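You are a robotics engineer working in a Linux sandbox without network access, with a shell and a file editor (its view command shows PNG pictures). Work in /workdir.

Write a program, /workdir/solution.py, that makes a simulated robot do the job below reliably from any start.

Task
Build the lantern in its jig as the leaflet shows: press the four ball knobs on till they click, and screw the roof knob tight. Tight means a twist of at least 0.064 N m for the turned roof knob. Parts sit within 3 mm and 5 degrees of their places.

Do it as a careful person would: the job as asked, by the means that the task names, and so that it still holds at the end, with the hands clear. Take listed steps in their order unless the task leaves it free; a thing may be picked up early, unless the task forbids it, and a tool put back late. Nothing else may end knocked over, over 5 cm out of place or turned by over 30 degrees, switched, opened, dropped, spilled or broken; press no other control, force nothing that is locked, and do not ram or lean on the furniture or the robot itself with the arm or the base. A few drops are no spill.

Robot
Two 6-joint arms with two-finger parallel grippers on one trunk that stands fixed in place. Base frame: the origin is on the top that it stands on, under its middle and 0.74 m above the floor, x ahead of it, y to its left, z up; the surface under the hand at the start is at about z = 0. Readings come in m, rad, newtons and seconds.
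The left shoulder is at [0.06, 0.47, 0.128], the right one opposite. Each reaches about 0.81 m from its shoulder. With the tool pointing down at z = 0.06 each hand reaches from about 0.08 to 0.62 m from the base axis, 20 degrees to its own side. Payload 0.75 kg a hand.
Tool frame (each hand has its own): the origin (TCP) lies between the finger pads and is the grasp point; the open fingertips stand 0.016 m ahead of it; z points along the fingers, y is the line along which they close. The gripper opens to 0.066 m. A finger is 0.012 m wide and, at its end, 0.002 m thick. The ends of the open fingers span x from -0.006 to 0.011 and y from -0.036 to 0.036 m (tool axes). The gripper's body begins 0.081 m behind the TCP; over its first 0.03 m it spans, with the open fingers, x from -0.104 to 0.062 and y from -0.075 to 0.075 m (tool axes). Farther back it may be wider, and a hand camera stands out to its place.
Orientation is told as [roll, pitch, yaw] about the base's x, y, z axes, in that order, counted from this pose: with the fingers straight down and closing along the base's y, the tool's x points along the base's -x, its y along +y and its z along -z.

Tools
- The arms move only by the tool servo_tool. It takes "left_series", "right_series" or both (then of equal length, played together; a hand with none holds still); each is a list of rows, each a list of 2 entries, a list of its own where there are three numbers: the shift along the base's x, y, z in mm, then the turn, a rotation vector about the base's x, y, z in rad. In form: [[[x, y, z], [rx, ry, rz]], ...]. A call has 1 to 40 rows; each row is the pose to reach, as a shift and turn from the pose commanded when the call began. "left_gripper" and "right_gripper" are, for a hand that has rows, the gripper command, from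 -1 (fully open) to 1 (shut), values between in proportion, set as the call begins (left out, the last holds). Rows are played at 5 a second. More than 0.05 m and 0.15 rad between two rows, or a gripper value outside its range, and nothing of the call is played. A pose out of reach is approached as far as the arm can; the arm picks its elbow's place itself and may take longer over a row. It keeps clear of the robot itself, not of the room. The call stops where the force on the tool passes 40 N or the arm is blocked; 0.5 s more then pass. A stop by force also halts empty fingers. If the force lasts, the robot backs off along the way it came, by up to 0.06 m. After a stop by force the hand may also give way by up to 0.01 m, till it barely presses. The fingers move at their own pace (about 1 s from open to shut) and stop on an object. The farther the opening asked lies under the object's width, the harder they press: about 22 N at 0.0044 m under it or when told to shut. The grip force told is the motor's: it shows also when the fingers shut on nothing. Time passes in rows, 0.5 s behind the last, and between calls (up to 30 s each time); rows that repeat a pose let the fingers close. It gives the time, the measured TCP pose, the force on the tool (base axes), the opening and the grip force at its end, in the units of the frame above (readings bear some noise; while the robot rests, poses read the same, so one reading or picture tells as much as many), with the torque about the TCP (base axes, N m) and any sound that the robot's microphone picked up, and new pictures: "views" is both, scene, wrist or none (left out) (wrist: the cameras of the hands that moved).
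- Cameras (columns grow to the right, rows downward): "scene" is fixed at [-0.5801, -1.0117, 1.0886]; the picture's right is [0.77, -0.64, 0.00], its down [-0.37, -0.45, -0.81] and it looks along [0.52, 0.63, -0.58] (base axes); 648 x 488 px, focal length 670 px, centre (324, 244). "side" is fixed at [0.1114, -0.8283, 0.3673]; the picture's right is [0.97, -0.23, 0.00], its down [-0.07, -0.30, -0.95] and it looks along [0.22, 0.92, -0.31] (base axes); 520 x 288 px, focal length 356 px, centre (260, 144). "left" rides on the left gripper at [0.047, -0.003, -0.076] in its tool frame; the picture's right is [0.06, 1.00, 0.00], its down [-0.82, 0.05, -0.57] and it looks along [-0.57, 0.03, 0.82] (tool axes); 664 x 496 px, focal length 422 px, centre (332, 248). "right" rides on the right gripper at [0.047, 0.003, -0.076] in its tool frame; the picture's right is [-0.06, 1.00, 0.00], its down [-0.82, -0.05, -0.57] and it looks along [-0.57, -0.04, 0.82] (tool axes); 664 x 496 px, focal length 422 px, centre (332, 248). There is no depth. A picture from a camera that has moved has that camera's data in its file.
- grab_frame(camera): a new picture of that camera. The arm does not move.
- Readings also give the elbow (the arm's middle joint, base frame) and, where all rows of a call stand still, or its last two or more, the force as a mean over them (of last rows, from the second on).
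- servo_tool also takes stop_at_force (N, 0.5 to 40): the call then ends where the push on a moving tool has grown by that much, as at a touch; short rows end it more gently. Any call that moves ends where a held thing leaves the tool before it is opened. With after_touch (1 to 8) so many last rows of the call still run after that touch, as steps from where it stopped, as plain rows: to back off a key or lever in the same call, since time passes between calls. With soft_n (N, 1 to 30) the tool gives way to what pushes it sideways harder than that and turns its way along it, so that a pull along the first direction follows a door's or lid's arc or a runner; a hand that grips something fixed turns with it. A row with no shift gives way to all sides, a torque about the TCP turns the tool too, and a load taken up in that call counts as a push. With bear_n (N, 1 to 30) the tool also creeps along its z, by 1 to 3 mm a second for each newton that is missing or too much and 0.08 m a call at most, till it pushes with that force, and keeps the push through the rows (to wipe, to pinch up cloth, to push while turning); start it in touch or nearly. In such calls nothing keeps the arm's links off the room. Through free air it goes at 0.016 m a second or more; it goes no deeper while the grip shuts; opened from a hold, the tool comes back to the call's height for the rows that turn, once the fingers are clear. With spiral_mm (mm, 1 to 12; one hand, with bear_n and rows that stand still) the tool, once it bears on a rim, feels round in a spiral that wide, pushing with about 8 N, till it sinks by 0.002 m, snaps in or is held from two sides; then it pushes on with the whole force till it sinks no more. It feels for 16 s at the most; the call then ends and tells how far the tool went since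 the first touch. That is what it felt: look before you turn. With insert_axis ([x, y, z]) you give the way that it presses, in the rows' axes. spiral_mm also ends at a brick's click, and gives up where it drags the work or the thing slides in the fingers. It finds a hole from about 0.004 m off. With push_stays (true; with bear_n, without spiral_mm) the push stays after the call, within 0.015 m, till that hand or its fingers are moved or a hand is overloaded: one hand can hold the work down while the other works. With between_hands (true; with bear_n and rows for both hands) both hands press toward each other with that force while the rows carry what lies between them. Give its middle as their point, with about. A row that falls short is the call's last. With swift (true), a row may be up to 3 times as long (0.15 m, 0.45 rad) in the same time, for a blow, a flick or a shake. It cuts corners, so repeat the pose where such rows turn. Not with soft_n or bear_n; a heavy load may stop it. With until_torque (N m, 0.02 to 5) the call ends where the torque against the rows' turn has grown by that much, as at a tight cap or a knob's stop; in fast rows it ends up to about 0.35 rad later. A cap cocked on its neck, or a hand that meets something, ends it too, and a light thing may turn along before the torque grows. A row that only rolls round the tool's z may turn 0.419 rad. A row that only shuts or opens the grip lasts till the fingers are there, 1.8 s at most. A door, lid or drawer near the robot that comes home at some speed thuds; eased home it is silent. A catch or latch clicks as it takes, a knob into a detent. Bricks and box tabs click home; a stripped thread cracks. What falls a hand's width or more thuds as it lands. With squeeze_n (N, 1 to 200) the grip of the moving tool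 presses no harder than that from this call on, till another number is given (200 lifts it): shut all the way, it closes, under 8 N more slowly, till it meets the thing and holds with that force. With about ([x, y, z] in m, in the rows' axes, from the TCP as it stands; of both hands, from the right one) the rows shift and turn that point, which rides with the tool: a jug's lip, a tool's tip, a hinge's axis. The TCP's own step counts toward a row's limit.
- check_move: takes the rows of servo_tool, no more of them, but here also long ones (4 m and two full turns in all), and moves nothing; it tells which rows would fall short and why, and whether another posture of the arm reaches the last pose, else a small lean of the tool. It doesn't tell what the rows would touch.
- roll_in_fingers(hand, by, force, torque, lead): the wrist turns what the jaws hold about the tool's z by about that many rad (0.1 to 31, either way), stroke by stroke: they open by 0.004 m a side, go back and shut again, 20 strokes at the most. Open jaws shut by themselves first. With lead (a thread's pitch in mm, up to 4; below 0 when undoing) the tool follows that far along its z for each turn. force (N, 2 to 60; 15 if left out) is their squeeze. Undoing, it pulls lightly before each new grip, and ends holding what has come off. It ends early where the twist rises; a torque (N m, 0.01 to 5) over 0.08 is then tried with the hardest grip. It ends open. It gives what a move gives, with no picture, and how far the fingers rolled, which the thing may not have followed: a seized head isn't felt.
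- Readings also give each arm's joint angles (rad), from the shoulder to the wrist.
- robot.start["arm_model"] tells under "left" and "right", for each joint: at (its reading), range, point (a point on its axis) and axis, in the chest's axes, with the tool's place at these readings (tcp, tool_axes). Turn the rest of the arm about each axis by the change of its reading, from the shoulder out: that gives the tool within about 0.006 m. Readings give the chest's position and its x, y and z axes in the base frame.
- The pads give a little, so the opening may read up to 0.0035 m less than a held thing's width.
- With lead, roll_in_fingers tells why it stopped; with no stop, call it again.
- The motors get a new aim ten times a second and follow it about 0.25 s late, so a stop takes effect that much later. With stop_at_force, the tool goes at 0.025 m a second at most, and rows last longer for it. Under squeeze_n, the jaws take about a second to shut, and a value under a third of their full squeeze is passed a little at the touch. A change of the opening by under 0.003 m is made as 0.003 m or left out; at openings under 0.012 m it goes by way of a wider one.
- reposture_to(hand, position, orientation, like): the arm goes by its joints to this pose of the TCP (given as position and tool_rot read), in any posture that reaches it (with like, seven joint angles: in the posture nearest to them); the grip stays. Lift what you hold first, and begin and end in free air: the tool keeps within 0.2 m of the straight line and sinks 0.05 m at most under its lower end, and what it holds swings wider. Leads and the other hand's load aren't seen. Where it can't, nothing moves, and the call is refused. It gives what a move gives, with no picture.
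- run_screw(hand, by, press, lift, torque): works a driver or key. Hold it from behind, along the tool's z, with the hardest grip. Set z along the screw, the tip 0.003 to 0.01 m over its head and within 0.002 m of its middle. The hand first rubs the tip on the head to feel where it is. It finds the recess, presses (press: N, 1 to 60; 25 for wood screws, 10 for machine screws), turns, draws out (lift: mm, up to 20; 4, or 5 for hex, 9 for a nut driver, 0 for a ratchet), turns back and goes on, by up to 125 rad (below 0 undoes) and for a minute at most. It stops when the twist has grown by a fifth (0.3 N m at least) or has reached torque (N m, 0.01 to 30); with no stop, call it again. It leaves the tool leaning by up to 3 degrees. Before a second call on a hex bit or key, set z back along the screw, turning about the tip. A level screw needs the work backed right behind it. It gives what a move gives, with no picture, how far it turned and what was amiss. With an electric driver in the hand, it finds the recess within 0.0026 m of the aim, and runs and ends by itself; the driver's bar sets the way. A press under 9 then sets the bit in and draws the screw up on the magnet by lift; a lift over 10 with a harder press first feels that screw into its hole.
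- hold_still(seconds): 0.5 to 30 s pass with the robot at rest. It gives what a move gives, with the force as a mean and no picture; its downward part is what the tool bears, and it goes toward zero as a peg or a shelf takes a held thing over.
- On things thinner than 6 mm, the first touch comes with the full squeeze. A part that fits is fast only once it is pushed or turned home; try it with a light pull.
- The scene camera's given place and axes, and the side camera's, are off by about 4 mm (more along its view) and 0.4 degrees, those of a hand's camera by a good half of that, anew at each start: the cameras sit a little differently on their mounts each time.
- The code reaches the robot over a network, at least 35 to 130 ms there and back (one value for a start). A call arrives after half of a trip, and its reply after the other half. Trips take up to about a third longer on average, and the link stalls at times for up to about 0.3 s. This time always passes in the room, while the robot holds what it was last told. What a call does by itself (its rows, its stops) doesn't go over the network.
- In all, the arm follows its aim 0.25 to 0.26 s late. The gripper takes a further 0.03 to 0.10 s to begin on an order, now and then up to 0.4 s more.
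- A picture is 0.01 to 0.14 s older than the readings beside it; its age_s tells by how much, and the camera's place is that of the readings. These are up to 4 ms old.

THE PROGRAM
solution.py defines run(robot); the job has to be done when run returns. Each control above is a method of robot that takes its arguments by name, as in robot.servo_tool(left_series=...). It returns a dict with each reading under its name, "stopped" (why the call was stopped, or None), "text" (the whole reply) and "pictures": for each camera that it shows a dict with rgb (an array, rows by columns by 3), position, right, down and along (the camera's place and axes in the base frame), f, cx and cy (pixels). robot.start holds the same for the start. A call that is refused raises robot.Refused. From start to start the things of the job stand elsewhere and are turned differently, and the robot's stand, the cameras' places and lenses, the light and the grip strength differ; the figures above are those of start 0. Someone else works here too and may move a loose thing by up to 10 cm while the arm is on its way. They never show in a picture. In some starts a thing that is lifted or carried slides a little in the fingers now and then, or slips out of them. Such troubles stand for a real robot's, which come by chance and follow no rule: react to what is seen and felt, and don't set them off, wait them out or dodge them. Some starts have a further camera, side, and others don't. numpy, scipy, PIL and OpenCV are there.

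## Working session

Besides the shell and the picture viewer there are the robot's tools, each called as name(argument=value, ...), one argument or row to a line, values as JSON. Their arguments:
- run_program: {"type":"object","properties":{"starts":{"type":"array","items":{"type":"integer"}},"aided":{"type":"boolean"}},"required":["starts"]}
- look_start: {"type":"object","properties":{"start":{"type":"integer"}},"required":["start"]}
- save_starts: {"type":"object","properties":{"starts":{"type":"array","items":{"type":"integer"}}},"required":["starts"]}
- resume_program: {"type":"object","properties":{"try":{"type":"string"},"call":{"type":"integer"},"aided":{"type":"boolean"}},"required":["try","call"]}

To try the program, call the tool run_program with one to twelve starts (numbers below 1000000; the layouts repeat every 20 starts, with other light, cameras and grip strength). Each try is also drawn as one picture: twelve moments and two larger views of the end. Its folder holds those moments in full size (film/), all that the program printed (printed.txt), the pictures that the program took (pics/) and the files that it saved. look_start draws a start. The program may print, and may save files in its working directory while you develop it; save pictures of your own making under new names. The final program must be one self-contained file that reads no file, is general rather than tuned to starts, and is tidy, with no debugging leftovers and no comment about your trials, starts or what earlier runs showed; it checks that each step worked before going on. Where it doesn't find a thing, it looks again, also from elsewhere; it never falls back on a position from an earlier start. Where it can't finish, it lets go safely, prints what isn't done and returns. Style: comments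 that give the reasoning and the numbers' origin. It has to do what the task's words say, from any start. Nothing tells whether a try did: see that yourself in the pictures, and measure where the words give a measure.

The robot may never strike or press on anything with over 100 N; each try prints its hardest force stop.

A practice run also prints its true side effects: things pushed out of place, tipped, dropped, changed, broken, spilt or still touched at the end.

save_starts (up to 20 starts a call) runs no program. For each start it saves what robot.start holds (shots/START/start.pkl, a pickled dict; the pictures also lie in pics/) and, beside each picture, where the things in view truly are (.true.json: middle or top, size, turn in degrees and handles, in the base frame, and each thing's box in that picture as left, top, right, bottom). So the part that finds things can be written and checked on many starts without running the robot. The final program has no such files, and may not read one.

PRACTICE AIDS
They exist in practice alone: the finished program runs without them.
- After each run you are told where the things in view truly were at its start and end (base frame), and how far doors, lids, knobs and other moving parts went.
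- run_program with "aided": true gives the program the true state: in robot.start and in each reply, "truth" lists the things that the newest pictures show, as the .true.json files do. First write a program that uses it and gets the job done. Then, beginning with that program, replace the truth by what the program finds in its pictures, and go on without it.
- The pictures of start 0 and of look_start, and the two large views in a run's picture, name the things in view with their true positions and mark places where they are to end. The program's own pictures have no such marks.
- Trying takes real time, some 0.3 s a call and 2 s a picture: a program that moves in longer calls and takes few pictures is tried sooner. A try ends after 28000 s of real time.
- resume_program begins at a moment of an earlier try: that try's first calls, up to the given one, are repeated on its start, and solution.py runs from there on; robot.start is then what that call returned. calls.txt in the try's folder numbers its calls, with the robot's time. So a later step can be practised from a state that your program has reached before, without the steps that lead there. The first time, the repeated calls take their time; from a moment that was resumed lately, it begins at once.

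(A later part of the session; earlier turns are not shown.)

```bash
cd /workdir; cat src/c_vision.py src/d_chain.py
```

```text
# ---------------------------------------------------------------- what is where

class Belief:
    """Everything that is only roughly known, as one Gaussian: the arms' errors, the cameras'
    mounts and the pose of every thing. Each picture updates all of it together, so whatever two
    cameras both see ties their arms to each other."""

    def __init__(self):
        self.x, self.P = np.zeros(0), np.zeros((0, 0))

    def add(self, sigma):
        slot = slice(len(self.x), len(self.x) + len(sigma))
        self.x, self.P = np.pad(self.x, (0, len(sigma))), np.pad(self.P, (0, len(sigma)))
        self.fade(slot, 0, sigma)
        return slot

    def fade(self, slot, keep, sigma):
        self.x[slot] *= keep
        self.P[slot] *= keep
        self.P[:, slot] *= keep
        self.P[slot, slot] += np.diag(np.square(sigma))


class Body:
    """A thing or a camera. It stands in the room or rides on an arm, and its error is a small
    shift and turn of the frame `pivot`."""

    def __init__(self, belief, name, shape, T, sigma, arm=None):
        self.belief, self.name, self.shape = belief, name, shape
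        self.slot = belief.add(sigma)
        self.put(T, sigma, arm)

    def put(self, T, sigma, arm=None, pivot=None):
        """Poses are in the tool frame if an arm is given."""
        self.arm = arm
        self.pivot = T if pivot is None else pivot
        self.rest = inverse(self.pivot) @ T
        self.belief.fade(self.slot, 0, sigma)

    def loosen(self, sigma):
        self.belief.fade(self.slot, 1, sigma)

    @property
    def local(self):
        error = self.belief.x[self.slot]
        return self.pivot @ pose(error[:3], turn(error[3:])) @ self.rest

    @property
    def T(self):
        return self.arm.T @ self.local if self.arm else self.local

    @property
    def middle(self):
        return apply(self.T, self.shape.centre)

    @property
    def doubt(self):
        sigma = np.sqrt(np.abs(self.belief.P.diagonal()[self.slot]))
        return max(sigma[:3].max(), sigma[3:].max() * self.shape.radius)

    def motion(self):
        """How each unknown moves the body: the shift of the room's origin, and the turn."""
        out = self.arm.motion() if self.arm else np.zeros((6, len(self.belief.x)))
        frame = self.T @ inverse(self.rest)
        axes = frame[:3, :3]
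        out[:, self.slot] = np.block([[axes, np.cross(frame[:3, 3], axes.T).T], [0 * axes, axes]])
        return out


def camera_pose(picture):
    u, _, v = np.linalg.svd(np.c_[picture["right"], picture["down"], picture["along"]])
    return pose(picture["position"], u @ v)


class View:
    """One picture. T is its camera's pose as last estimated."""

    def __init__(self, picture, camera):
        self.camera, self.T, self.rgb, self.f = camera, camera.T, picture["rgb"], picture["f"]
        self.centre = np.array([picture["cx"] - 0.5, picture["cy"]])
        self.smooth = cv2.GaussianBlur(self.rgb.astype(np.float32), (0, 0), 0.7)
        self.grain = np.median(norm(np.diff(self.smooth[::8], axis=1)))

    def project(self, points):
        local = (points - self.T[:3, 3]) @ self.T[:3, :3]
        return self.centre + self.f * local[..., :2] / np.maximum(local[..., 2:], 1e-4)

    def rays(self, pixels):
        flat = (np.asarray(pixels) - self.centre) / self.f
        return flat @ self.T[:3, :2].T + self.T[:3, 2]

    def inside(self, pixels, border=4):
        return ((pixels > border) & (pixels < np.array(self.rgb.shape[1::-1]) - 1 - border)).all(-1)

    def slopes(self, points, pixels):
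        """Pixels gained along the picture's two axes for each metre that a point moves."""
        right, down, along = self.T[:3, :3].T
        flat = (pixels - self.centre) / self.f
        scale = self.f / np.maximum((points - self.T[:3, 3]) @ along, 1e-4)
        return (np.array([right, down]) - flat[:, :, None] * along) * scale[:, None, None]

    def colours(self, pixels):
        grid = pixels.astype(np.float32)
        return cv2.remap(self.smooth, grid, None, cv2.INTER_CUBIC, borderMode=cv2.BORDER_REPLICATE)

    def tones(self):
        """Each pixel against the bench's wood: how much paler (log of blue over red), and how bright.
        Being relative, both are free of the camera's colour cast and exposure."""
        red, green, blue = np.moveaxis(cv2.GaussianBlur(self.smooth, (0, 0), 0.8) + 3, 2, 0)
        pale = np.log(blue / red)
        wood = (pale < -0.33) & (abs(green / red - 0.79) < 0.12) & (green > 40)
        if wood.sum() < 500:
            wood[:] = True
        wood &= green >= np.median(green[wood])
        return pale - np.median(pale[wood]), green / np.median(green[wood])

    def tones_at(self, pixels):
        columns, rows = np.moveaxis(np.clip(pixels.round(), 0, np.array(self.rgb.shape[1::-1]) - 1), -1, 0)
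        return [tone[rows.astype(int), columns.astype(int)] for tone in self.tones]

    def on_level(self, pixels, z):
        rays = self.rays(pixels)
        return self.T[:3, 3] + rays * (z - self.T[2, 3]) / np.minimum(rays[..., 2:], -1e-3)

    def crossings(self, pixels, normals, dark, reach, hue):
        """The strongest edges that cross each pixel's normal within reach: their distances along
        it, and strengths from 0 to 1. An edge that runs another way, or is dark on the wrong
        side, does not count."""
        steps = np.arange(-reach - 1, reach + 1.1, 0.5)
        line = pixels[:, None] + steps[:, None] * normals[:, None]
        along = (normals[:, ::-1] * (1.5, -1.5))[:, None]
        mix = np.eye(3, dtype=np.float32) * hue + (1 / hue - hue) / 3
        before, on, after = (self.colours(line + k * along) @ mix for k in (-1, 0, 1))
        mean = (before + on + after) / 3
        change = mean[:, 2:] - mean[:, :-2]
        size = norm(change) * (change.sum(-1) * dark[:, None] <= 0)
        a, b, c = size[:, :-2], size[:, 1:-1], size[:, 2:]
        clean = np.maximum(b - 0.4 * norm(after - before)[:, 2:-2] - self.grain, 0)
        strength = ((b > a) & (b >= c)) * clean**2 / (clean**2 + (3.5 + self.grain)**2)
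        places = steps[2:-2] + np.clip(0.25 * (a - c) / np.minimum(a - 2 * b + c, -1e-6), -0.5, 0.5)
        best = np.argsort(-strength, axis=1)[:, :min(5, 1 + reach // 3)]
        return np.take_along_axis(places, best, 1), np.take_along_axis(strength, best, 1)


class Outline:
    """The points on one body's edges that one picture should show."""

    def __init__(self, view, body, hidden):
        self.view, self.body = view, body
        view.T, T = view.camera.T, body.T
        edges = body.shape.edges_from(apply(inverse(T), view.T[:3, 3]))
        points = apply(T, edges[:, 0])
        pixels = view.project(points)
        along, one, other = np.einsum("nij,nkj->kni", view.slopes(points, pixels), edges[:, 1:4] @ T[:3, :3].T)
        normals = unit(along[:, ::-1] * (1, -1))
        one, other = dot(one, normals), dot(other, normals)
        # Where both faces lie on one side, the edge is part of the silhouette. An edge between two
        # visible faces shows only if both are a few pixels wide.
        outer = one * other >= 0
        wide = np.where(outer, np.maximum(abs(one), abs(other)) > 1.2, np.minimum(abs(one), abs(other)) > 2.5)
        keep = view.inside(pixels) & wide & (norm(along) * norm(points - view.T[:3, 3]) > 0.2 * view.f)
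        if keep.any():
            keep[keep] = ~hidden(view.T[:3, 3], points[keep], view.camera.arm, body)
        self.points, self.normals = edges[keep, 0], normals[keep]
        self.dark = (edges[:, 4, 0] * outer * np.sign(one + other))[keep]

    def __len__(self):
        return len(self.points)

    def predict(self):
        """Sets where the points should lie, and how far each goes along its normal when the body
        moves against the camera (`lever`), which the unknowns do by `motion`."""
        self.view.T = self.view.camera.T
        points = apply(self.body.T, self.points)
        self.pixels = self.view.project(points)
        slope = np.einsum("nij,ni->nj", self.view.slopes(points, self.pixels), self.normals)
        self.lever = np.c_[slope, np.cross(points, slope)]
        self.motion = self.body.motion() - self.view.camera.motion()

    def scan(self, reach):
        self.places, self.strengths = self.view.crossings(self.pixels, self.normals, self.dark, reach, self.body.shape.hue)

    def choose(self, expected=0.0):
        merit = self.strengths * np.exp(-0.125 * (self.places.T - expected).T**2)
        best = np.arange(len(self)), merit.argmax(1)
        self.found = self.pixels + self.places[best][:, None] * self.normals
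        self.trust = self.strengths[best] * (abs(self.places[best] - expected) < 3.5)

    @property
    def due(self):
        """How many of the points should show: a dark thing has no edge against the dark room."""
        if not self.body.shape.dark:
            return len(self)
        sides = self.view.colours(self.pixels + np.multiply.outer((-2.5, 2.5), self.normals))
        return np.sum((sides.max((0, 2)) > 55) | (self.trust > 0.2))

    @property
    def misses(self):
        return dot(self.found - self.pixels, self.normals)

    @property
    def hits(self):
        return np.sum(np.minimum(2 * self.trust, 1) * np.exp(-0.5 * (self.misses / 0.8)**2))


def agreement(outlines):
    """The share of the expected edge points at which the pictures do show an edge."""
    return sum(o.hits for o in outlines) / max(sum(o.due for o in outlines), 10)


def best_shift(modes, places, strengths, random):
    """How far each edge point has moved, as the mixture of `modes` that puts most of them on
    edges. Parallel edges make many false optima, so it is refined from many random mixtures,
    while the tolerance narrows and the worse ones drop out."""
    some = slice(None, None, 1 + len(modes) // 350)
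    M, places, strengths = (a[some].astype(np.float32) for a in (modes, places, strengths))
    size = np.percentile(norm(M), 80)
    mixes = 1.3 * random.standard_normal((int(np.clip(12 * size**2, 20, 1200)), M.shape[1]))
    mixes[0] = 0
    for tolerance in np.r_[np.geomspace(np.clip(size / 3, 1.5, 7), 0.8, 9), 0.8].astype(np.float32):
        moved = mixes.astype(np.float32) @ M.T
        gaps = places.T[:, None] - moved
        merit = strengths.T[:, None] / (1 + (gaps / tolerance)**2 / 3)**3
        weight = merit.max(0)
        order = np.argsort(dot(mixes, mixes) - 3 * weight.sum(1))[:np.clip(len(mixes) * 2 // 3, 6, 120)]
        merit, gaps, weight = merit[:, order], gaps[:, order], weight[order] / tolerance**2
        aim = moved[order] + (merit**2 * gaps).sum(0) / ((merit**2).sum(0) + 1e-20)
        normal = (M.T * weight[:, None]) @ M + 0.5 * np.eye(M.shape[1])
        mixes = np.linalg.solve(normal, ((weight * aim) @ M)[..., None])[..., 0]
    return modes @ mixes[0]


class Fit:
    """One update of the belief from pictures that were taken together."""
    PIXEL_ERROR = 0.7       # about three times the scatter, because neighbouring points err alike

    def __init__(self, belief, hidden):
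        self.belief, self.hidden = belief, hidden
        self.x, self.P = belief.x.copy(), belief.P.copy()
        self.outlines = []
        self.random = np.random.default_rng(0)

    def seek(self, body, doubts, least=0.5):
        """Finds a body that may have moved by any of these spreads. A wider one finds more edges
        by chance, so it has to explain the pictures clearly better. The body must not be part of
        the fit yet."""
        belief, tries = self.belief, []
        start = belief.x, belief.P, self.P, self.outlines
        for doubt in doubts:
            extra = np.zeros_like(self.P)
            extra[body.slot, body.slot] = np.diag(doubt**2)
            belief.x, belief.P, self.P, self.outlines = start[0], start[1] + extra, start[2] + extra, start[3][:]
            outlines = self.add([(view, body) for view in self.views], least)
            tries.append((agreement(outlines), outlines, (belief.x, belief.P, self.P, self.outlines)))
            if tries[-1][0] > 0.88:
                break
        best = np.argmax([score - 0.06 * k + (score >= least) for k, (score, _, _) in enumerate(tries)])
        score, self.sought, state = tries[best]
        self.scores = np.array([t[0] for t in tries]) * 100  #dev
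        belief.x, belief.P, self.P, self.outlines = state if score >= least else start
        for outline in self.outlines:
            outline.predict()
        return score >= least

    def trace(self, pairs):
        outlines = [o for o in (Outline(view, body, self.hidden) for view, body in pairs) if len(o) > 3]
        for outline in outlines:
            outline.predict()
        return outlines

    def solve(self, outlines, tolerance, fresh=()):
        """One Gauss-Newton step of the Kalman update; points that miss by much count little."""
        belief = self.belief
        information, pull = np.zeros_like(self.P), np.zeros_like(self.x)
        for o in outlines:
            weight = o.trust / self.PIXEL_ERROR**2 / (1 if o in fresh else 1 + (o.misses / tolerance)**2)**2
            information += o.motion.T @ (o.lever.T * weight @ o.lever) @ o.motion
            pull += o.motion.T @ (o.lever.T @ (weight * o.misses))
        P = np.linalg.solve(np.eye(len(pull)) + self.P @ information, self.P)
        belief.x, belief.P = self.x + P @ (pull + information @ (belief.x - self.x)), (P + P.T) / 2
        for outline in outlines:
            outline.predict()

    def add(self, pairs, least):
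        """Finds these bodies in these views, as far away as the belief allows. Keeps the result
        if its agreement is at least `least`. Returns the outlines either way."""
        before = self.belief.x, self.belief.P
        new = self.trace(pairs)
        if sum(map(len, new)) < 10:
            return []
        # The ways in which the unknowns can move the points, each as large as it is likely.
        motion = np.vstack([o.motion for o in new])
        variances, axes = np.linalg.eigh(motion @ self.belief.P @ motion.T)
        roots = np.split(axes * np.sqrt(np.maximum(variances, 0)), len(new))
        modes = np.vstack([o.lever @ root for o, root in zip(new, roots)])
        modes = modes @ np.linalg.eigh(modes.T @ modes)[1][:, -8:]
        reach = int(np.clip(3 + 3 * np.percentile(norm(modes), 80), 4, 70))
        for outline in new:
            outline.scan(reach)
        shift = best_shift(modes, np.vstack([o.places for o in new]),
                           np.vstack([o.strengths for o in new]), self.random)
        for outline, expected in zip(new, np.split(shift, np.cumsum([len(o) for o in new]))):
            outline.choose(expected)
        self.solve(self.outlines + new, 1.0, fresh=new)
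        if abs(shift).max() > 3:
            new = self.trace(pairs)
        for tolerance in (3.0, 1.5, 1.0) if reach > 8 else (1.2,):
            for outline in new:
                outline.scan(3)
                outline.choose()
            self.solve(self.outlines + new, tolerance)
        if agreement(new) >= least:
            self.outlines += [o for o in new if agreement([o]) > 0.6 * least]
            self.solve(self.outlines, 0.8)
        else:
            self.belief.x, self.belief.P = before
            for outline in self.outlines:
                outline.predict()
        for view, _ in pairs:
            view.T = view.camera.T
        return new


# ---------------------------------------------------------------- arm kinematics

DOWN = np.diag([-1.0, 1, -1])                       # tool axes at roll = pitch = yaw = 0
FLANGE = pose(rotation=np.c_[-EZ, EY, EX])          # tool axes in those of the last link


class Chain:
    """Waist, shoulder, elbow and a roll-pitch-roll wrist; each link runs along its own x."""

    def __init__(self, model, chest):
        joints = [0, 1, 3, 4, 5, 6]                 # the third of the seven readings never moves
        points = np.array(model["point"])[joints] + chest
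        tool = pose(np.add(model["tcp"], chest), np.transpose(model["tool_axes"]))
        self.shoulder = points[1]
        self.lengths = norm(np.diff([points[1], points[2], points[4], tool[:3, 3]], axis=0))
        q = self.joints(tool)
        signs = np.sign(dot(self.axes(q)[1], np.array(model["axis"])[joints]))
        ends = np.array(model["range"])[joints].T - np.array(model["at"])[joints]
        self.low, self.high = np.sort(q + signs * ends, axis=0)
        # Keep off the stops, and off the singular postures: straight elbow, straight wrist.
        self.low = np.maximum(self.low + 8 * DEG, [-9, -9, 20 * DEG, -9, 16 * DEG, -9])
        self.high = self.high - 8 * DEG

    def links(self, q):
        """Frames at the shoulder, elbow, wrist and tool, for one posture or an array of them."""
        q = np.moveaxis(q, -1, 0)
        upper, fore, hand = (pose(EX * length) for length in self.lengths)
        shoulder = pose(self.shoulder) @ spin(2, q[0]) @ spin(1, q[1])
        elbow = shoulder @ upper @ spin(1, q[2])
        wrist = elbow @ fore @ spin(0, q[3]) @ spin(1, q[4])
        return shoulder, elbow, wrist, wrist @ hand @ spin(0, q[5]) @ FLANGE

    def tool(self, q):
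        return self.links(q)[3]

    def joints(self, T):
        """The elbow-up posture for one tool pose or an array of them."""
        upper, fore, hand = self.lengths
        w = T[..., :3, 3] - hand * T[..., :3, 2] - self.shoulder
        waist = np.arctan2(w[..., 1], w[..., 0])
        elbow = np.arccos(np.clip((dot(w, w) - upper**2 - fore**2) / (2 * upper * fore), -1, 1))
        shoulder = (-np.arctan2(w[..., 2], norm(w[..., :2]))
                    - np.arctan2(fore * np.sin(elbow), upper + fore * np.cos(elbow)))
        R = spin(1, -shoulder - elbow) @ spin(2, -waist) @ T @ FLANGE.T
        return np.stack([waist, shoulder, elbow, np.arctan2(R[..., 1, 0], -R[..., 2, 0]),
                         np.arccos(np.clip(R[..., 0, 0], -1, 1)),
                         np.arctan2(R[..., 0, 1], R[..., 0, 2])], -1)

    def allows(self, q):
        return ((q > self.low) & (q < self.high)).all(-1) & (self.outreach(q) > 0.1)

    def outreach(self, q):
        """How far the wrist is from the waist's axis, where the waist's angle is undefined."""
        return self.lengths[0] * np.cos(q[..., 1]) + self.lengths[1] * np.cos(q[..., 1] + q[..., 2])

    def axes(self, q):
        """A point on each joint's axis, and its direction."""
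        shoulder, elbow, wrist, _ = (T[:3].T for T in self.links(q))
        return (np.array([shoulder[3], shoulder[3], elbow[3], wrist[3], wrist[3], wrist[3]]),
                np.array([EZ, shoulder[1], elbow[1], elbow[0], wrist[1], wrist[0]]))

    def jacobian(self, q, point):
        """Shift of a point that rides on the hand, and the hand's turn, for each joint."""
        points, axes = self.axes(q)
        return np.c_[np.cross(axes, point - points), axes].T

    def weight(self, q):
        """Torque of the arm's own weight on each joint, with masses usual for an arm of this size."""
        shoulder, elbow, wrist, tool = self.links(q)
        masses = [(2, 0.80, apply(shoulder, 0.21 * EX)), (3, 0.73, apply(elbow, 0.18 * EX)),
                  (5, 0.37, apply(wrist, 0.06 * EX)), (6, 0.60, apply(tool, [-0.024, 0, -0.09]))]
        return sum(-9.81 * mass * self.jacobian(q, at)[2] * (np.arange(6) < carriers)
                   for carriers, mass, at in masses)
```

```bash
cd /workdir; cat src/e_arm.py src/f_world.py src/g_find.py
```

```text
# ---------------------------------------------------------------- one arm

OPEN = 66 * MM
# Joint stiffness (N m/rad) and the half width of the band (rad) in which friction holds a joint
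# against its motor, from stepping each joint to and fro.
STIFFNESS = np.array([43, 265, 227, 78, 37, 10.4])
BAND = np.array([4.5, 10, 7.5, 4.5, 4.5, 4.5]) * 1e-3
LEAD = BAND * (0.7, 1.05, 0.8, 0.65, 0.7, 0.75)
# What the calibration leaves unexplained in a new posture: six joint angles and a shift.
SLACK = np.r_[np.array([0.05, 0.05, 0.05, 0.12, 0.15, 0.12]) * DEG, np.full(3, 0.2 * MM)]


def finger_spheres():
    out, z = [], FINGER[0, 4] - 1
    while z > FINGER[-1, 4] + 8:
        x0, x1, y0, y1 = (np.interp(-z, -FINGER[:, 4], FINGER[:, k]) for k in range(4))
        radius = (y1 - y0) / 2
        out += [(x, y0 + radius, z, radius) for x in np.linspace(x0 + 0.8 * radius, x1 - 0.8 * radius, 3)]
        z -= max(1.2 * radius, 3)
    return np.array(out) * MM


# Spheres (x, y, z, radius) that fill a finger, and the rest of the hand: the fingers' rail, the
# camera, the motor, the housing opposite the camera, and the wrist.
FINGER_SPHERES = finger_spheres()
HAND_SPHERES = MM * np.array(
    [(x, y, -85, 16) for x in (-9, 9) for y in np.linspace(-63, 63, 8)]
    + [(49, 0, -79, 14), (32, 0, -87, 12), (-14, 0, -113, 29), (-52, 0, -115, 20)]
    + [(x, y, z, 22) for x, z in ((-97, -108), (-76, -117)) for y in (-8, 8)]
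    + [(0, 0, z, 38) for z in (-140, -170, -200)])


def moved(T, spheres):
    """Spheres carried by one pose or by an array of poses."""
    centres = spheres[:, :3] @ np.swapaxes(T[..., :3, :3], -1, -2) + T[..., None, :3, 3]
    return np.concatenate([centres, np.broadcast_to(spheres[:, 3:], centres.shape[:-1] + (1,))], -1)


def both_fingers(width):
    one = FINGER_SPHERES + (0, width / 2, 0, 0)
    return np.r_[one, one * (1, -1, 1, 1)]


class Arm:
    """Keeps three things apart: what the arm is told, what its motors read, and where it is."""

    def __init__(self, name, start, belief):
        self.name, self.belief = name, belief
        self.chain = Chain(start["arm_model"][name], start["chest position"])
        self.reading = self.reading_in(start)
        self.held = None
        self.claim = []                 # postures it is about to take, which the other arm leaves free
        # Between motor and hand: each joint's zero, its bending under weight, and the foot's place.
        self.errors = belief.add(np.r_[np.array([0.6, 0.6, 0.8, 1.5, 2, 2]) * DEG,
                                       np.array([0, 0.05, 0.08, 0.4, 0.4, 0.5]) * DEG, np.full(3, 5 * MM)])
        self.slack = belief.add(SLACK)
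        self.posture = self.posture_seen = self.chain.joints(self.reading)
        self.weight = self.chain.weight(self.posture)
        self.cache = None, None, None
        mount = inverse(self.reading) @ camera_pose(start["pictures"][name])
        self.camera = Body(belief, name, None, mount, spread(2.5, 0.25), self)
        self.fingers = [Body(belief, "finger", finger_shape(side), pose(), spread(0, 0), self) for side in (1, -1)]
        # Between command and motor: the commanded pose is never told, so it is tracked from the
        # rows. Its error (tool axes) and each joint's sag per N m are learnt from every move.
        self.sag, self.trim = -0.55 / STIFFNESS, np.zeros(6)
        self.command = self.chain.tool(self.posture + self.sag * self.weight)
        self.lag_doubt = np.diag(np.r_[spread(2, 0.4), 0.2 / STIFFNESS]**2)
        self.read(start)

    def reading_in(self, reply):
        angles = Rotation.from_euler("xyz", reply[self.name + "_tool_rot"])
        return pose(reply[self.name + "_position"], angles.as_matrix() @ DOWN)

    def read(self, reply):
        self.reading = self.reading_in(reply)
        self.posture = self.chain.joints(self.reading)
        self.weight = self.weight_at(self.posture)
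        self.width = reply[self.name + "_grip_width"]
        for finger, side in zip(self.fingers, (1, -1)):
            finger.pivot = pose(side * EY * self.width / 2)

    def load_at(self, q):
        if self.held is None:
            return np.zeros(6)
        middle = apply(self.chain.tool(q) @ self.held.local, self.held.shape.centre)
        return -9.81 * self.held.mass * self.chain.jacobian(q, middle)[2]

    def weight_at(self, q):
        return self.chain.weight(q) + self.load_at(q)

    def bend(self, weight):
        errors = self.belief.x[self.errors]
        return errors[:6] + errors[6:12] * weight + self.belief.x[self.slack][:6]

    @property
    def foot(self):
        return pose(self.belief.x[self.errors][12:] + self.belief.x[self.slack][6:])

    @property
    def q(self):
        """The true joint angles."""
        return self.posture + self.bend(self.weight)

    @property
    def T(self):
        """The true tool pose."""
        q, foot = self.q, self.foot
        key = q.tobytes() + foot.tobytes()
        if key != self.cache[0]:
            self.cache = key, foot @ self.chain.tool(q), self.chain.jacobian(q, -foot[:3, 3])
        return self.cache[1]

    def tool(self, q):
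        return self.foot @ self.chain.tool(q)

    def joints(self, T):
        return self.chain.joints(inverse(self.foot) @ T)

    def motion(self):
        self.T
        joints, out = self.cache[2], np.zeros((6, len(self.belief.x)))
        out[:, self.errors] = np.c_[joints, joints * self.weight, np.eye(6, 3)]
        out[:, self.slack] = np.c_[joints, np.eye(6, 3)]
        return out

    def forget_slack(self):
        """The unexplained error is new after a long move and nearly the same after a short one."""
        keep = 0.99 * np.exp(-(norm(self.posture - self.posture_seen) / 0.4)**2)
        self.belief.fade(self.slack, keep, SLACK * np.sqrt(1 - keep**2))
        self.posture_seen = self.posture

    def spheres(self, q):
        """Hand, forearm and upper arm, without the fingers."""
        shoulder, elbow, _, tool = (self.foot @ T for T in self.chain.links(q))
        link = np.array([(x, 0, 0, 0.038) for x in np.linspace(0, 0.26, 7)])
        return np.concatenate([moved(tool, HAND_SPHERES), moved(elbow, link), moved(shoulder, link[3:])], -2)

    def carried(self):
        """Spheres for the fingers and what they hold, in the tool frame."""
        fingers = both_fingers(self.width)
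        if self.held is None:
            return fingers
        # It may slide down by a centimetre on the way.
        slid = inverse(self.T) @ offset(z=-8) @ self.held.T
        return np.r_[fingers, moved(slid, self.held.shape.filling)]

    def rest_for(self, q):
        """The joint command that leaves friction unloaded when the true angles are q."""
        own, load = self.chain.weight(q), self.load_at(q)
        return q - self.bend(own + load) + self.sag * own - load / STIFFNESS + self.trim

    def learn_lag(self, short):
        """After a free move that fell short by these joint angles."""
        axes = np.kron(np.eye(2), self.reading[:3, :3])
        own = self.chain.weight(self.posture)
        H = np.c_[-np.linalg.solve(self.chain.jacobian(self.posture, self.reading[:3, 3]), axes), np.diag(own)]
        gain = self.lag_doubt @ H.T @ np.linalg.inv(H @ self.lag_doubt @ H.T + np.diag((0.7 * BAND)**2))
        step = gain @ (short + self.trim)
        self.trim = 0.5 * (short + self.trim - H @ step)
        self.lag_doubt -= gain @ H @ self.lag_doubt
        self.lag_doubt[:6, :6] += np.diag(spread(0.1, 0.02)**2)
        self.command = self.command @ pose(step[:3], turn(step[3:6]))
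        self.sag += step[6:]

    def lose_command(self):
        """A call that was stopped leaves the command somewhere near the hand."""
        self.command = self.chain.tool(self.rest_for(self.q))
        self.lag_doubt[:6, :6] += np.diag(spread(8, 1.5)**2)


# ---------------------------------------------------------------- the bench

class Part(Body):
    def __init__(self, belief, name, shape, mass, T=None, sigma=spread(0, 0)):
        super().__init__(belief, name, shape, pose() if T is None else T, sigma)
        self.mass = mass
        self.found = T is not None
        self.firm = self.found          # in a rack or built in, so nobody pushes it about
        self.built = False              # in its joint
        self.joint = self.source = None

    @property
    def loose(self):
        return self.found and not (self.firm or self.built or self.arm) and self.name in PATCHES


def block_body(belief, name, position, *blocks):
    shape = Shape()
    for block in blocks:
        shape.block(*block, edges=False)
    return Body(belief, name, shape, pose(position), spread(0, 0))


class Clutter:
    """Whatever stands on the bench without a model, as columns. Each starts out at full height
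    and is cut off where a picture shows bare bench through it."""
    STEP, RISE, LEVELS = 6 * MM, 20 * MM, 10

    def __init__(self):
        self.cells = grid(np.arange(0, 0.7, self.STEP), np.arange(-0.7, 0.6, self.STEP), self.RISE / 2)
        self.levels = np.full(self.cells.shape[:2], self.LEVELS)
        self.looks = np.zeros_like(self.levels)         # pictures that showed the column's foot
        self.distances = None

    def carve(self, view, hidden):
        pale, bright = view.tones
        # The bench's grain changes the brightness by under 7 % from pixel to pixel; edges do more.
        edges = cv2.morphologyEx(np.log(bright), cv2.MORPH_GRADIENT, np.ones((3, 3)))
        bare = (abs(pale) < 0.2) & (bright > 0.3) & (edges < 0.07)
        room = cv2.distanceTransform(bare.astype(np.uint8), cv2.DIST_L2, 3) / view.f
        for level in range(self.LEVELS):
            standing = self.levels > level
            standing[standing] = view.inside(view.project(self.cells[standing] + level * self.RISE * EZ))
            points = self.cells[standing] + level * self.RISE * EZ
            columns, rows = view.project(points).round().astype(int).T
            clear = room[rows, columns] * norm(points - view.T[:3, 3]) > 0.8 * self.STEP
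            self.levels[standing] = np.where(clear, level, self.levels[standing])
            if level == 0:
                standing[standing] = ~clear
                self.looks[standing] += ~hidden(view.T[:3, 3], points[~clear], view.camera.arm)
        # Thin lines are the joints between the bench's planks.
        self.levels *= cv2.morphologyEx(np.uint8(self.levels > 0), cv2.MORPH_OPEN, np.ones((3, 3)))
        self.distances = None

    def clear(self, bodies):
        """Takes out what these bodies account for, with the ground between them."""
        corners = np.vstack([apply(body.T, body.shape.corners) for body in bodies])
        hull = cv2.convexHull(((corners - self.cells[0, 0])[:, 1::-1] / self.STEP).round().astype(np.int32))
        ground = cv2.fillConvexPoly(np.zeros(self.levels.shape, np.uint8), hull, 1)
        self.levels[cv2.polylines(ground, [hull], True, 1, 5) > 0] = 0
        self.distances = None

    def gap(self, spheres):
        """The narrowest gap of each set of spheres."""
        points = spheres[..., :3].reshape(-1, 3)
        if self.distances is None:
            self.distances = self.STEP * np.array([cv2.distanceTransform(np.uint8(self.levels <= level), cv2.DIST_L2, 5)
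                                                   for level in range(self.LEVELS)])
        exact = (points - self.cells[0, 0])[:, :2] / self.STEP
        index = np.clip(exact.round(), 0, np.array(self.levels.shape) - 1).astype(int)
        across = self.distances[:, index[:, 0], index[:, 1]] + norm(exact - index) * self.STEP
        above = np.maximum(points[:, 2] - self.RISE * np.arange(1.5, self.LEVELS + 1)[:, None], 0)
        distance = np.sqrt((np.minimum(across, 1)**2 + above**2).min(0))
        return (distance.reshape(spheres.shape[:-1]) - spheres[..., 3]).min(-1)


class World:
    def __init__(self, start):
        belief = self.belief = Belief()
        self.arms = [Arm(name, start, belief) for name in ("left", "right")]
        self.cameras = {arm.name: arm.camera for arm in self.arms}
        for name, picture in start["pictures"].items():
            if name not in self.cameras:
                self.cameras[name] = Body(belief, name, None, camera_pose(picture), spread((4, 4, 7), 0.4))

        # The jig, both racks and the frame's rest are screwed to the bench as one station. It is
        # first laid out about the origin; find_station() moves it, and pictures refine each piece.
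        level, racked = spread((0.7, 0.7, 0.1), (0, 0, 0.2)), spread((0.7, 0.7, 0.2), 0.3)
        self.jig = Body(belief, "jig", jig_shape(), pose(), spread(0, 0))
        self.base = Part(belief, "base", base_shape(), 0.3, pose(), level)
        self.base.built = True
        self.racks = [Body(belief, "post rack", rack_shape(118, 20, 19.5), offset(20, 155), level),
                      Body(belief, "panel rack", rack_shape(112, 58, 21.5), offset(20, 275), level)]
        post, panel, ball = post_shape(), panel_shape(), ball_shape()
        # Masses in kg, from the volume and the usual density of wood, wax and tin.
        self.posts = [Part(belief, "post", post, 0.03, offset(20 + x, 155, 20), racked) for x in RACK_PLACES]
        self.panels = [Part(belief, "panel", panel, 0.02, offset(20 + x, 275, 5) @ spin(2, 90 * DEG), racked)
                       for x in RACK_PLACES]
        self.frame = Part(belief, "frame", frame_shape(), 0.1, offset(-20, -200, 12), racked)
        self.candle = Part(belief, "candle", candle_shape(), 0.08)
        self.balls = [Part(belief, "ball knob", ball, 0.004) for _ in range(4)]
        self.roof = Part(belief, "roof", roof_shape(), 0.06)
        self.knob = Part(belief, "roof knob", knob_shape(), 0.012)
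        self.parts = [self.base, self.candle, *self.posts, *self.panels, self.frame, *self.balls, self.roof, self.knob]
        self.leaflet = Body(belief, "leaflet", leaflet_shape(), offset(255), spread((6, 8, 0), (0, 0, 1.5)))
        # The trunk is a pole that leans back by 0.3 m for each metre of height.
        self.others = [block_body(belief, "trunk", (0, 0, 0), (46, 32, 0, 35), (32, 46, 0, 35), (30, 30, 35, 100),
                                  *[(30, 22, z, z + 80, (-0.3 * (z - 30), 0)) for z in range(100, 560, 80)])]
        self.others += [block_body(belief, "arm's foot", arm.chain.shoulder * (1, 1, 0), (102, 50, 0, 20),
                                   (50, 102, 0, 20), (78, 78, 0, 20), (62, 62, 20, 80), (48, 48, 80, 150))
                        for arm in self.arms]
        self.clutter = Clutter()
        for body in self.others:
            self.clutter.clear([body])

    @property
    def bodies(self):
        return [self.jig, *self.racks, self.leaflet, *self.others] + [p for p in self.parts if p.found]

    @property
    def landmarks(self):
        return [self.jig, *self.racks] + [p for p in self.parts if p.firm]

    def loosen_together(self, bodies, shift, angle):
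        """They may have slid (mm) and turned (degrees) on the bench as one."""
        common = np.c_[np.eye(6, 2) * shift * MM, np.r_[np.cross(self.jig.T[:3, 3], EZ), EZ] * angle * DEG]
        shares = np.zeros((len(self.belief.x), 3))
        for body in bodies:
            shares[body.slot] = np.linalg.solve(body.motion()[:, body.slot], common)
        self.belief.P += shares @ shares.T

    def shake(self):
        """After a touch, the base may have moved within its play in the jig, and each part in its joint."""
        built = [part for part in self.parts if part.built and not part.arm]
        self.loosen_together(built, 0.4, 0.3)
        for part in built[1:]:
            part.loosen(spread((0.25, 0.25, 0.1), (0.25, 0.25, 0.5)))

    def other(self, arm):
        return self.arms[arm is self.arms[0]]

    def occluders(self, without=None):
        """A function that tells which points are hidden from an eye, as things stand now."""
        spheres = {arm: arm.spheres(arm.q) for arm in self.arms if arm is not without}
        solids = self.bodies + [finger for arm in spheres for finger in arm.fingers]
        bounds = np.array([np.r_[body.middle, body.shape.radius + 0.02] for body in solids])

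        def crossed(eye, points, balls):
            rays, centres = points - eye, balls[:, :3] - eye
            along, length = rays @ centres.T, dot(rays, rays)[:, None]
            reach = np.clip(along / length, 0, 1)
            return dot(centres, centres) - 2 * reach * along + reach**2 * length < balls[:, 3]**2

        def hidden(eye, points, own_arm=None, subject=None, through=()):
            out = np.zeros(len(points), bool)
            for arm, balls in spheres.items():
                out |= crossed(eye, points, balls[len(HAND_SPHERES) * (arm is own_arm):]).any(1)
            for body, near in zip(solids, crossed(eye, points, bounds).T):
                near = near & ~out
                if near.any() and body not in through and not (body is subject and body.name == "finger"):
                    back = inverse(body.T)
                    out[near] = body.shape.hides(apply(back, eye), apply(back, points[near]))
            return out
        return hidden

    def orient(self, pictures):
        """Starts a fit in which each camera is placed by the landmarks that it sees."""
        for arm in self.arms:
            arm.forget_slack()
        fit = Fit(self.belief, self.occluders())
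        fit.views = [View(picture, self.cameras[name]) for name, picture in pictures.items()]
        landmarks = self.landmarks
        for view in fit.views:
            view.marks = fit.add([(view, body) for body in landmarks], 0.5)
        return fit


# ---------------------------------------------------------------- finding things

def station_guess(world, view):
    """Where the dark brown tops of jig, racks and frame best match the picture, seen from above."""
    step = 4 * MM
    cells = grid(np.arange(-0.3, 1.0, step), np.arange(-0.8, 0.8, step), 22 * MM)
    pixels = view.project(cells)
    pale, bright = view.tones_at(pixels)
    evidence = np.float32(view.inside(pixels) * (pale < 0.2) * np.clip((0.6 - bright) / 0.2, -1, 1))
    span = np.arange(-100, 101) * step
    best = -np.inf, None
    for yaw in np.arange(-44, 45, 2) * DEG:
        spots = grid(span, span, 0)
        tops = np.zeros(spots.shape[:2], np.float32)
        for body in world.jig, world.frame, *world.racks:
            local = apply(inverse(body.T) @ world.jig.T @ spin(2, -yaw), spots)
            for centre, half in body.shape.boxes:
                tops[(abs(local - centre) < half)[..., :2].all(-1)] = 1
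        score = cv2.matchTemplate(evidence, tops - cv2.GaussianBlur(tops, (0, 0), 8), cv2.TM_CCORR)
        if score.max() > best[0]:
            i, j = np.unravel_index(score.argmax(), score.shape)
            best = score.max(), pose(cells[i + 100, j + 100] * (1, 1, 0)) @ spin(2, yaw)
    return best[1]


def place_station(world, T):
    """Moves the station there, with an error that all its pieces share."""
    move = T @ inverse(world.jig.T)
    for body in world.landmarks + [world.leaflet]:
        body.pivot = move @ body.pivot
    world.loosen_together(world.landmarks, 14, 1.5)


def leaflet_guess(world, views):
    """Where, behind the station, the pictures are white within the leaflet's rim and not beyond it."""
    rim = world.leaflet.shape.edges[::3]
    inward = 12 * MM * unit(rim[:, 2])
    places = grid(np.arange(0.12, 0.36, 0.008), np.arange(-0.25, 0.25, 0.008), 0).reshape(-1, 1, 3)
    scores = np.zeros(len(places))
    for view in views:
        for side in 1, 3, -1, -3:
            pixels = view.project(apply(world.jig.T, places + rim[:, 0] + side * inward))
            pale, bright = view.tones_at(pixels)
            scores += np.sign(side) * np.sum(view.inside(pixels) * ((pale > 0.15) * np.minimum(bright, 1) - 0.4), 1)
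    return world.jig.T @ pose(places[scores.argmax(), 0])


# The loose parts are all paler than the bench. For each: the height of the pale patch's middle (m),
# its area (square m), and the turns worth trying.
PATCHES = {"ball knob": (0.012, 3.2e-4, [0]), "roof knob": (0.027, 5.5e-4, [0]),
           "candle": (0.062, 18e-4, [0]), "roof": (0.030, 50e-4, [0, 30, 60])}
STANDING = spread((2.5, 2.5, 0), (0, 0, 2))


def likeness(outline):
    """From 0 to 1: the edges are where the model has them, and it is pale, not dark or red, within."""
    middle = outline.view.project(outline.body.middle)
    spokes = outline.pixels - middle
    pale, bright = outline.view.tones_at(middle + np.multiply.outer((0.2, 0.5, 0.8), spokes))
    foreign = np.mean((bright < 0.2) | (pale < -0.3))
    score = agreement([outline]) * min(1, np.mean(pale > 0.1) / 0.5) * max(0, 1 - 4 * foreign)
    if outline.body.name == "ball knob":
        # Any round white bulge has a ball's outline; only a ball has bare bench all round it.
        around, _ = outline.view.tones_at(middle + np.multiply.outer((1.25, 1.5), spokes))
        score *= np.mean((abs(around) < 0.2).all(0)) * min(1, np.percentile(bright, 90) / 0.85)
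    return score


def try_part(view, hidden, part, T, sigma):
    """Fits a copy of the part near T, leaving the belief alone. Gives its pose, its likeness, and
    how much of it the picture shows."""
    scratch = Belief()
    fixed = copy.copy(view)
    fixed.camera = Body(scratch, "camera", None, view.T, spread(0, 0))
    body = Body(scratch, part.name, part.shape, T, sigma)

    def by_itself(eye, points, *_):
        return part.shape.hides(apply(inverse(body.T), eye), apply(inverse(body.T), points))

    def by_anything(eye, points, *_):
        return by_itself(eye, points) | hidden(eye, points, view.camera.arm, part, through=[part])

    outlines = Fit(scratch, by_anything).add([(fixed, body)], 0.3)
    if not outlines:
        return T, 0.0, 0.0
    points = apply(body.T, part.shape.edges_from(apply(inverse(body.T), view.T[:3, 3]))[:, 0])
    return body.T, likeness(outlines[0]), len(outlines[0]) / np.sum(~by_itself(view.T[:3, 3], points))


def pale_patches(view, known):
    """Middle and area (pixels) of each pale patch that is not on one of the known bodies."""
    pale, bright = view.tones
    mask = ((pale > 0.2) & (bright > 0.33)).astype(np.uint8)
    for body in known:
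        corners = apply(body.T, body.shape.corners)
        corners = corners[(corners - view.T[:3, 3]) @ view.T[:3, 2] > 0.01]
        if len(corners) > 2:
            cv2.fillConvexPoly(mask, cv2.convexHull(view.project(corners).round().astype(np.int32)), 0)
    mask = cv2.morphologyEx(mask, cv2.MORPH_OPEN, np.ones((4, 4)))
    mask = cv2.morphologyEx(mask, cv2.MORPH_CLOSE, np.ones((3, 3)))
    _, _, stats, middles = cv2.connectedComponentsWithStats(mask)
    return zip(middles[1:] - 1, stats[1:, cv2.CC_STAT_AREA])


def sightings(world, view, hidden, kinds):
    """Likeness and pose of whatever looks like one of these parts standing on the bench."""
    known = [part for part in world.parts if part.found and not part.shape.dark] + [world.leaflet]
    for middle, area in pale_patches(view, known):
        for part in kinds:
            height, usual, yaws = PATCHES[part.name]
            spot = view.on_level(middle, height)
            depth = (spot - view.T[:3, 3]) @ view.T[:3, 2]
            size = area * (depth / view.f)**2 * depth / norm(spot - view.T[:3, 3])
            if depth < 0.7 and 0.35 < size / usual < 2.4 and not hidden(view.T[:3, 3], spot[None], view.camera.arm)[0]:
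                sigma = spread(np.array([1, 1, 0]) * 0.2 * np.sqrt(usual) / MM, (0, 0, 4 * (len(yaws) - 1)))
                for yaw in yaws:
                    T, score, shown = try_part(view, hidden, part, pose(spot * (1, 1, 0)) @ spin(2, yaw * DEG), sigma)
                    if shown > 0.65:
                        yield score, part.name, T


def take_stock(world, view, hidden):
    """Drops the loose parts that are no longer where they were, and adopts missing ones that show."""
    for part in world.parts:
        if part.loose and view.inside(view.project(part.middle)) and norm(part.middle - view.T[:3, 3]) < 0.5:
            _, score, shown = try_part(view, hidden, part, part.T, STANDING)
            if shown > 0.8 and score < 0.3:
                note('gone', part.name, part.T[:2, 3] / MM, score)  #dev
                part.found = False
    kinds = {part.name: part for part in world.parts if not part.found and part.name in PATCHES}
    for score, name, T in sorted(sightings(world, view, hidden, kinds.values()), key=lambda s: -s[0]):
        part = next((p for p in world.parts if p.name == name and not p.found), None)
        if score > 0.45: note('sight', name, T[:2, 3] / MM, '%.2f' % score)  #dev
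        if part and score > 0.58 and Space(world).gap(moved(T, part.shape.filling)) > -5 * MM:
            part.put(T, STANDING)
            part.found = True
            world.clutter.clear([part])
```

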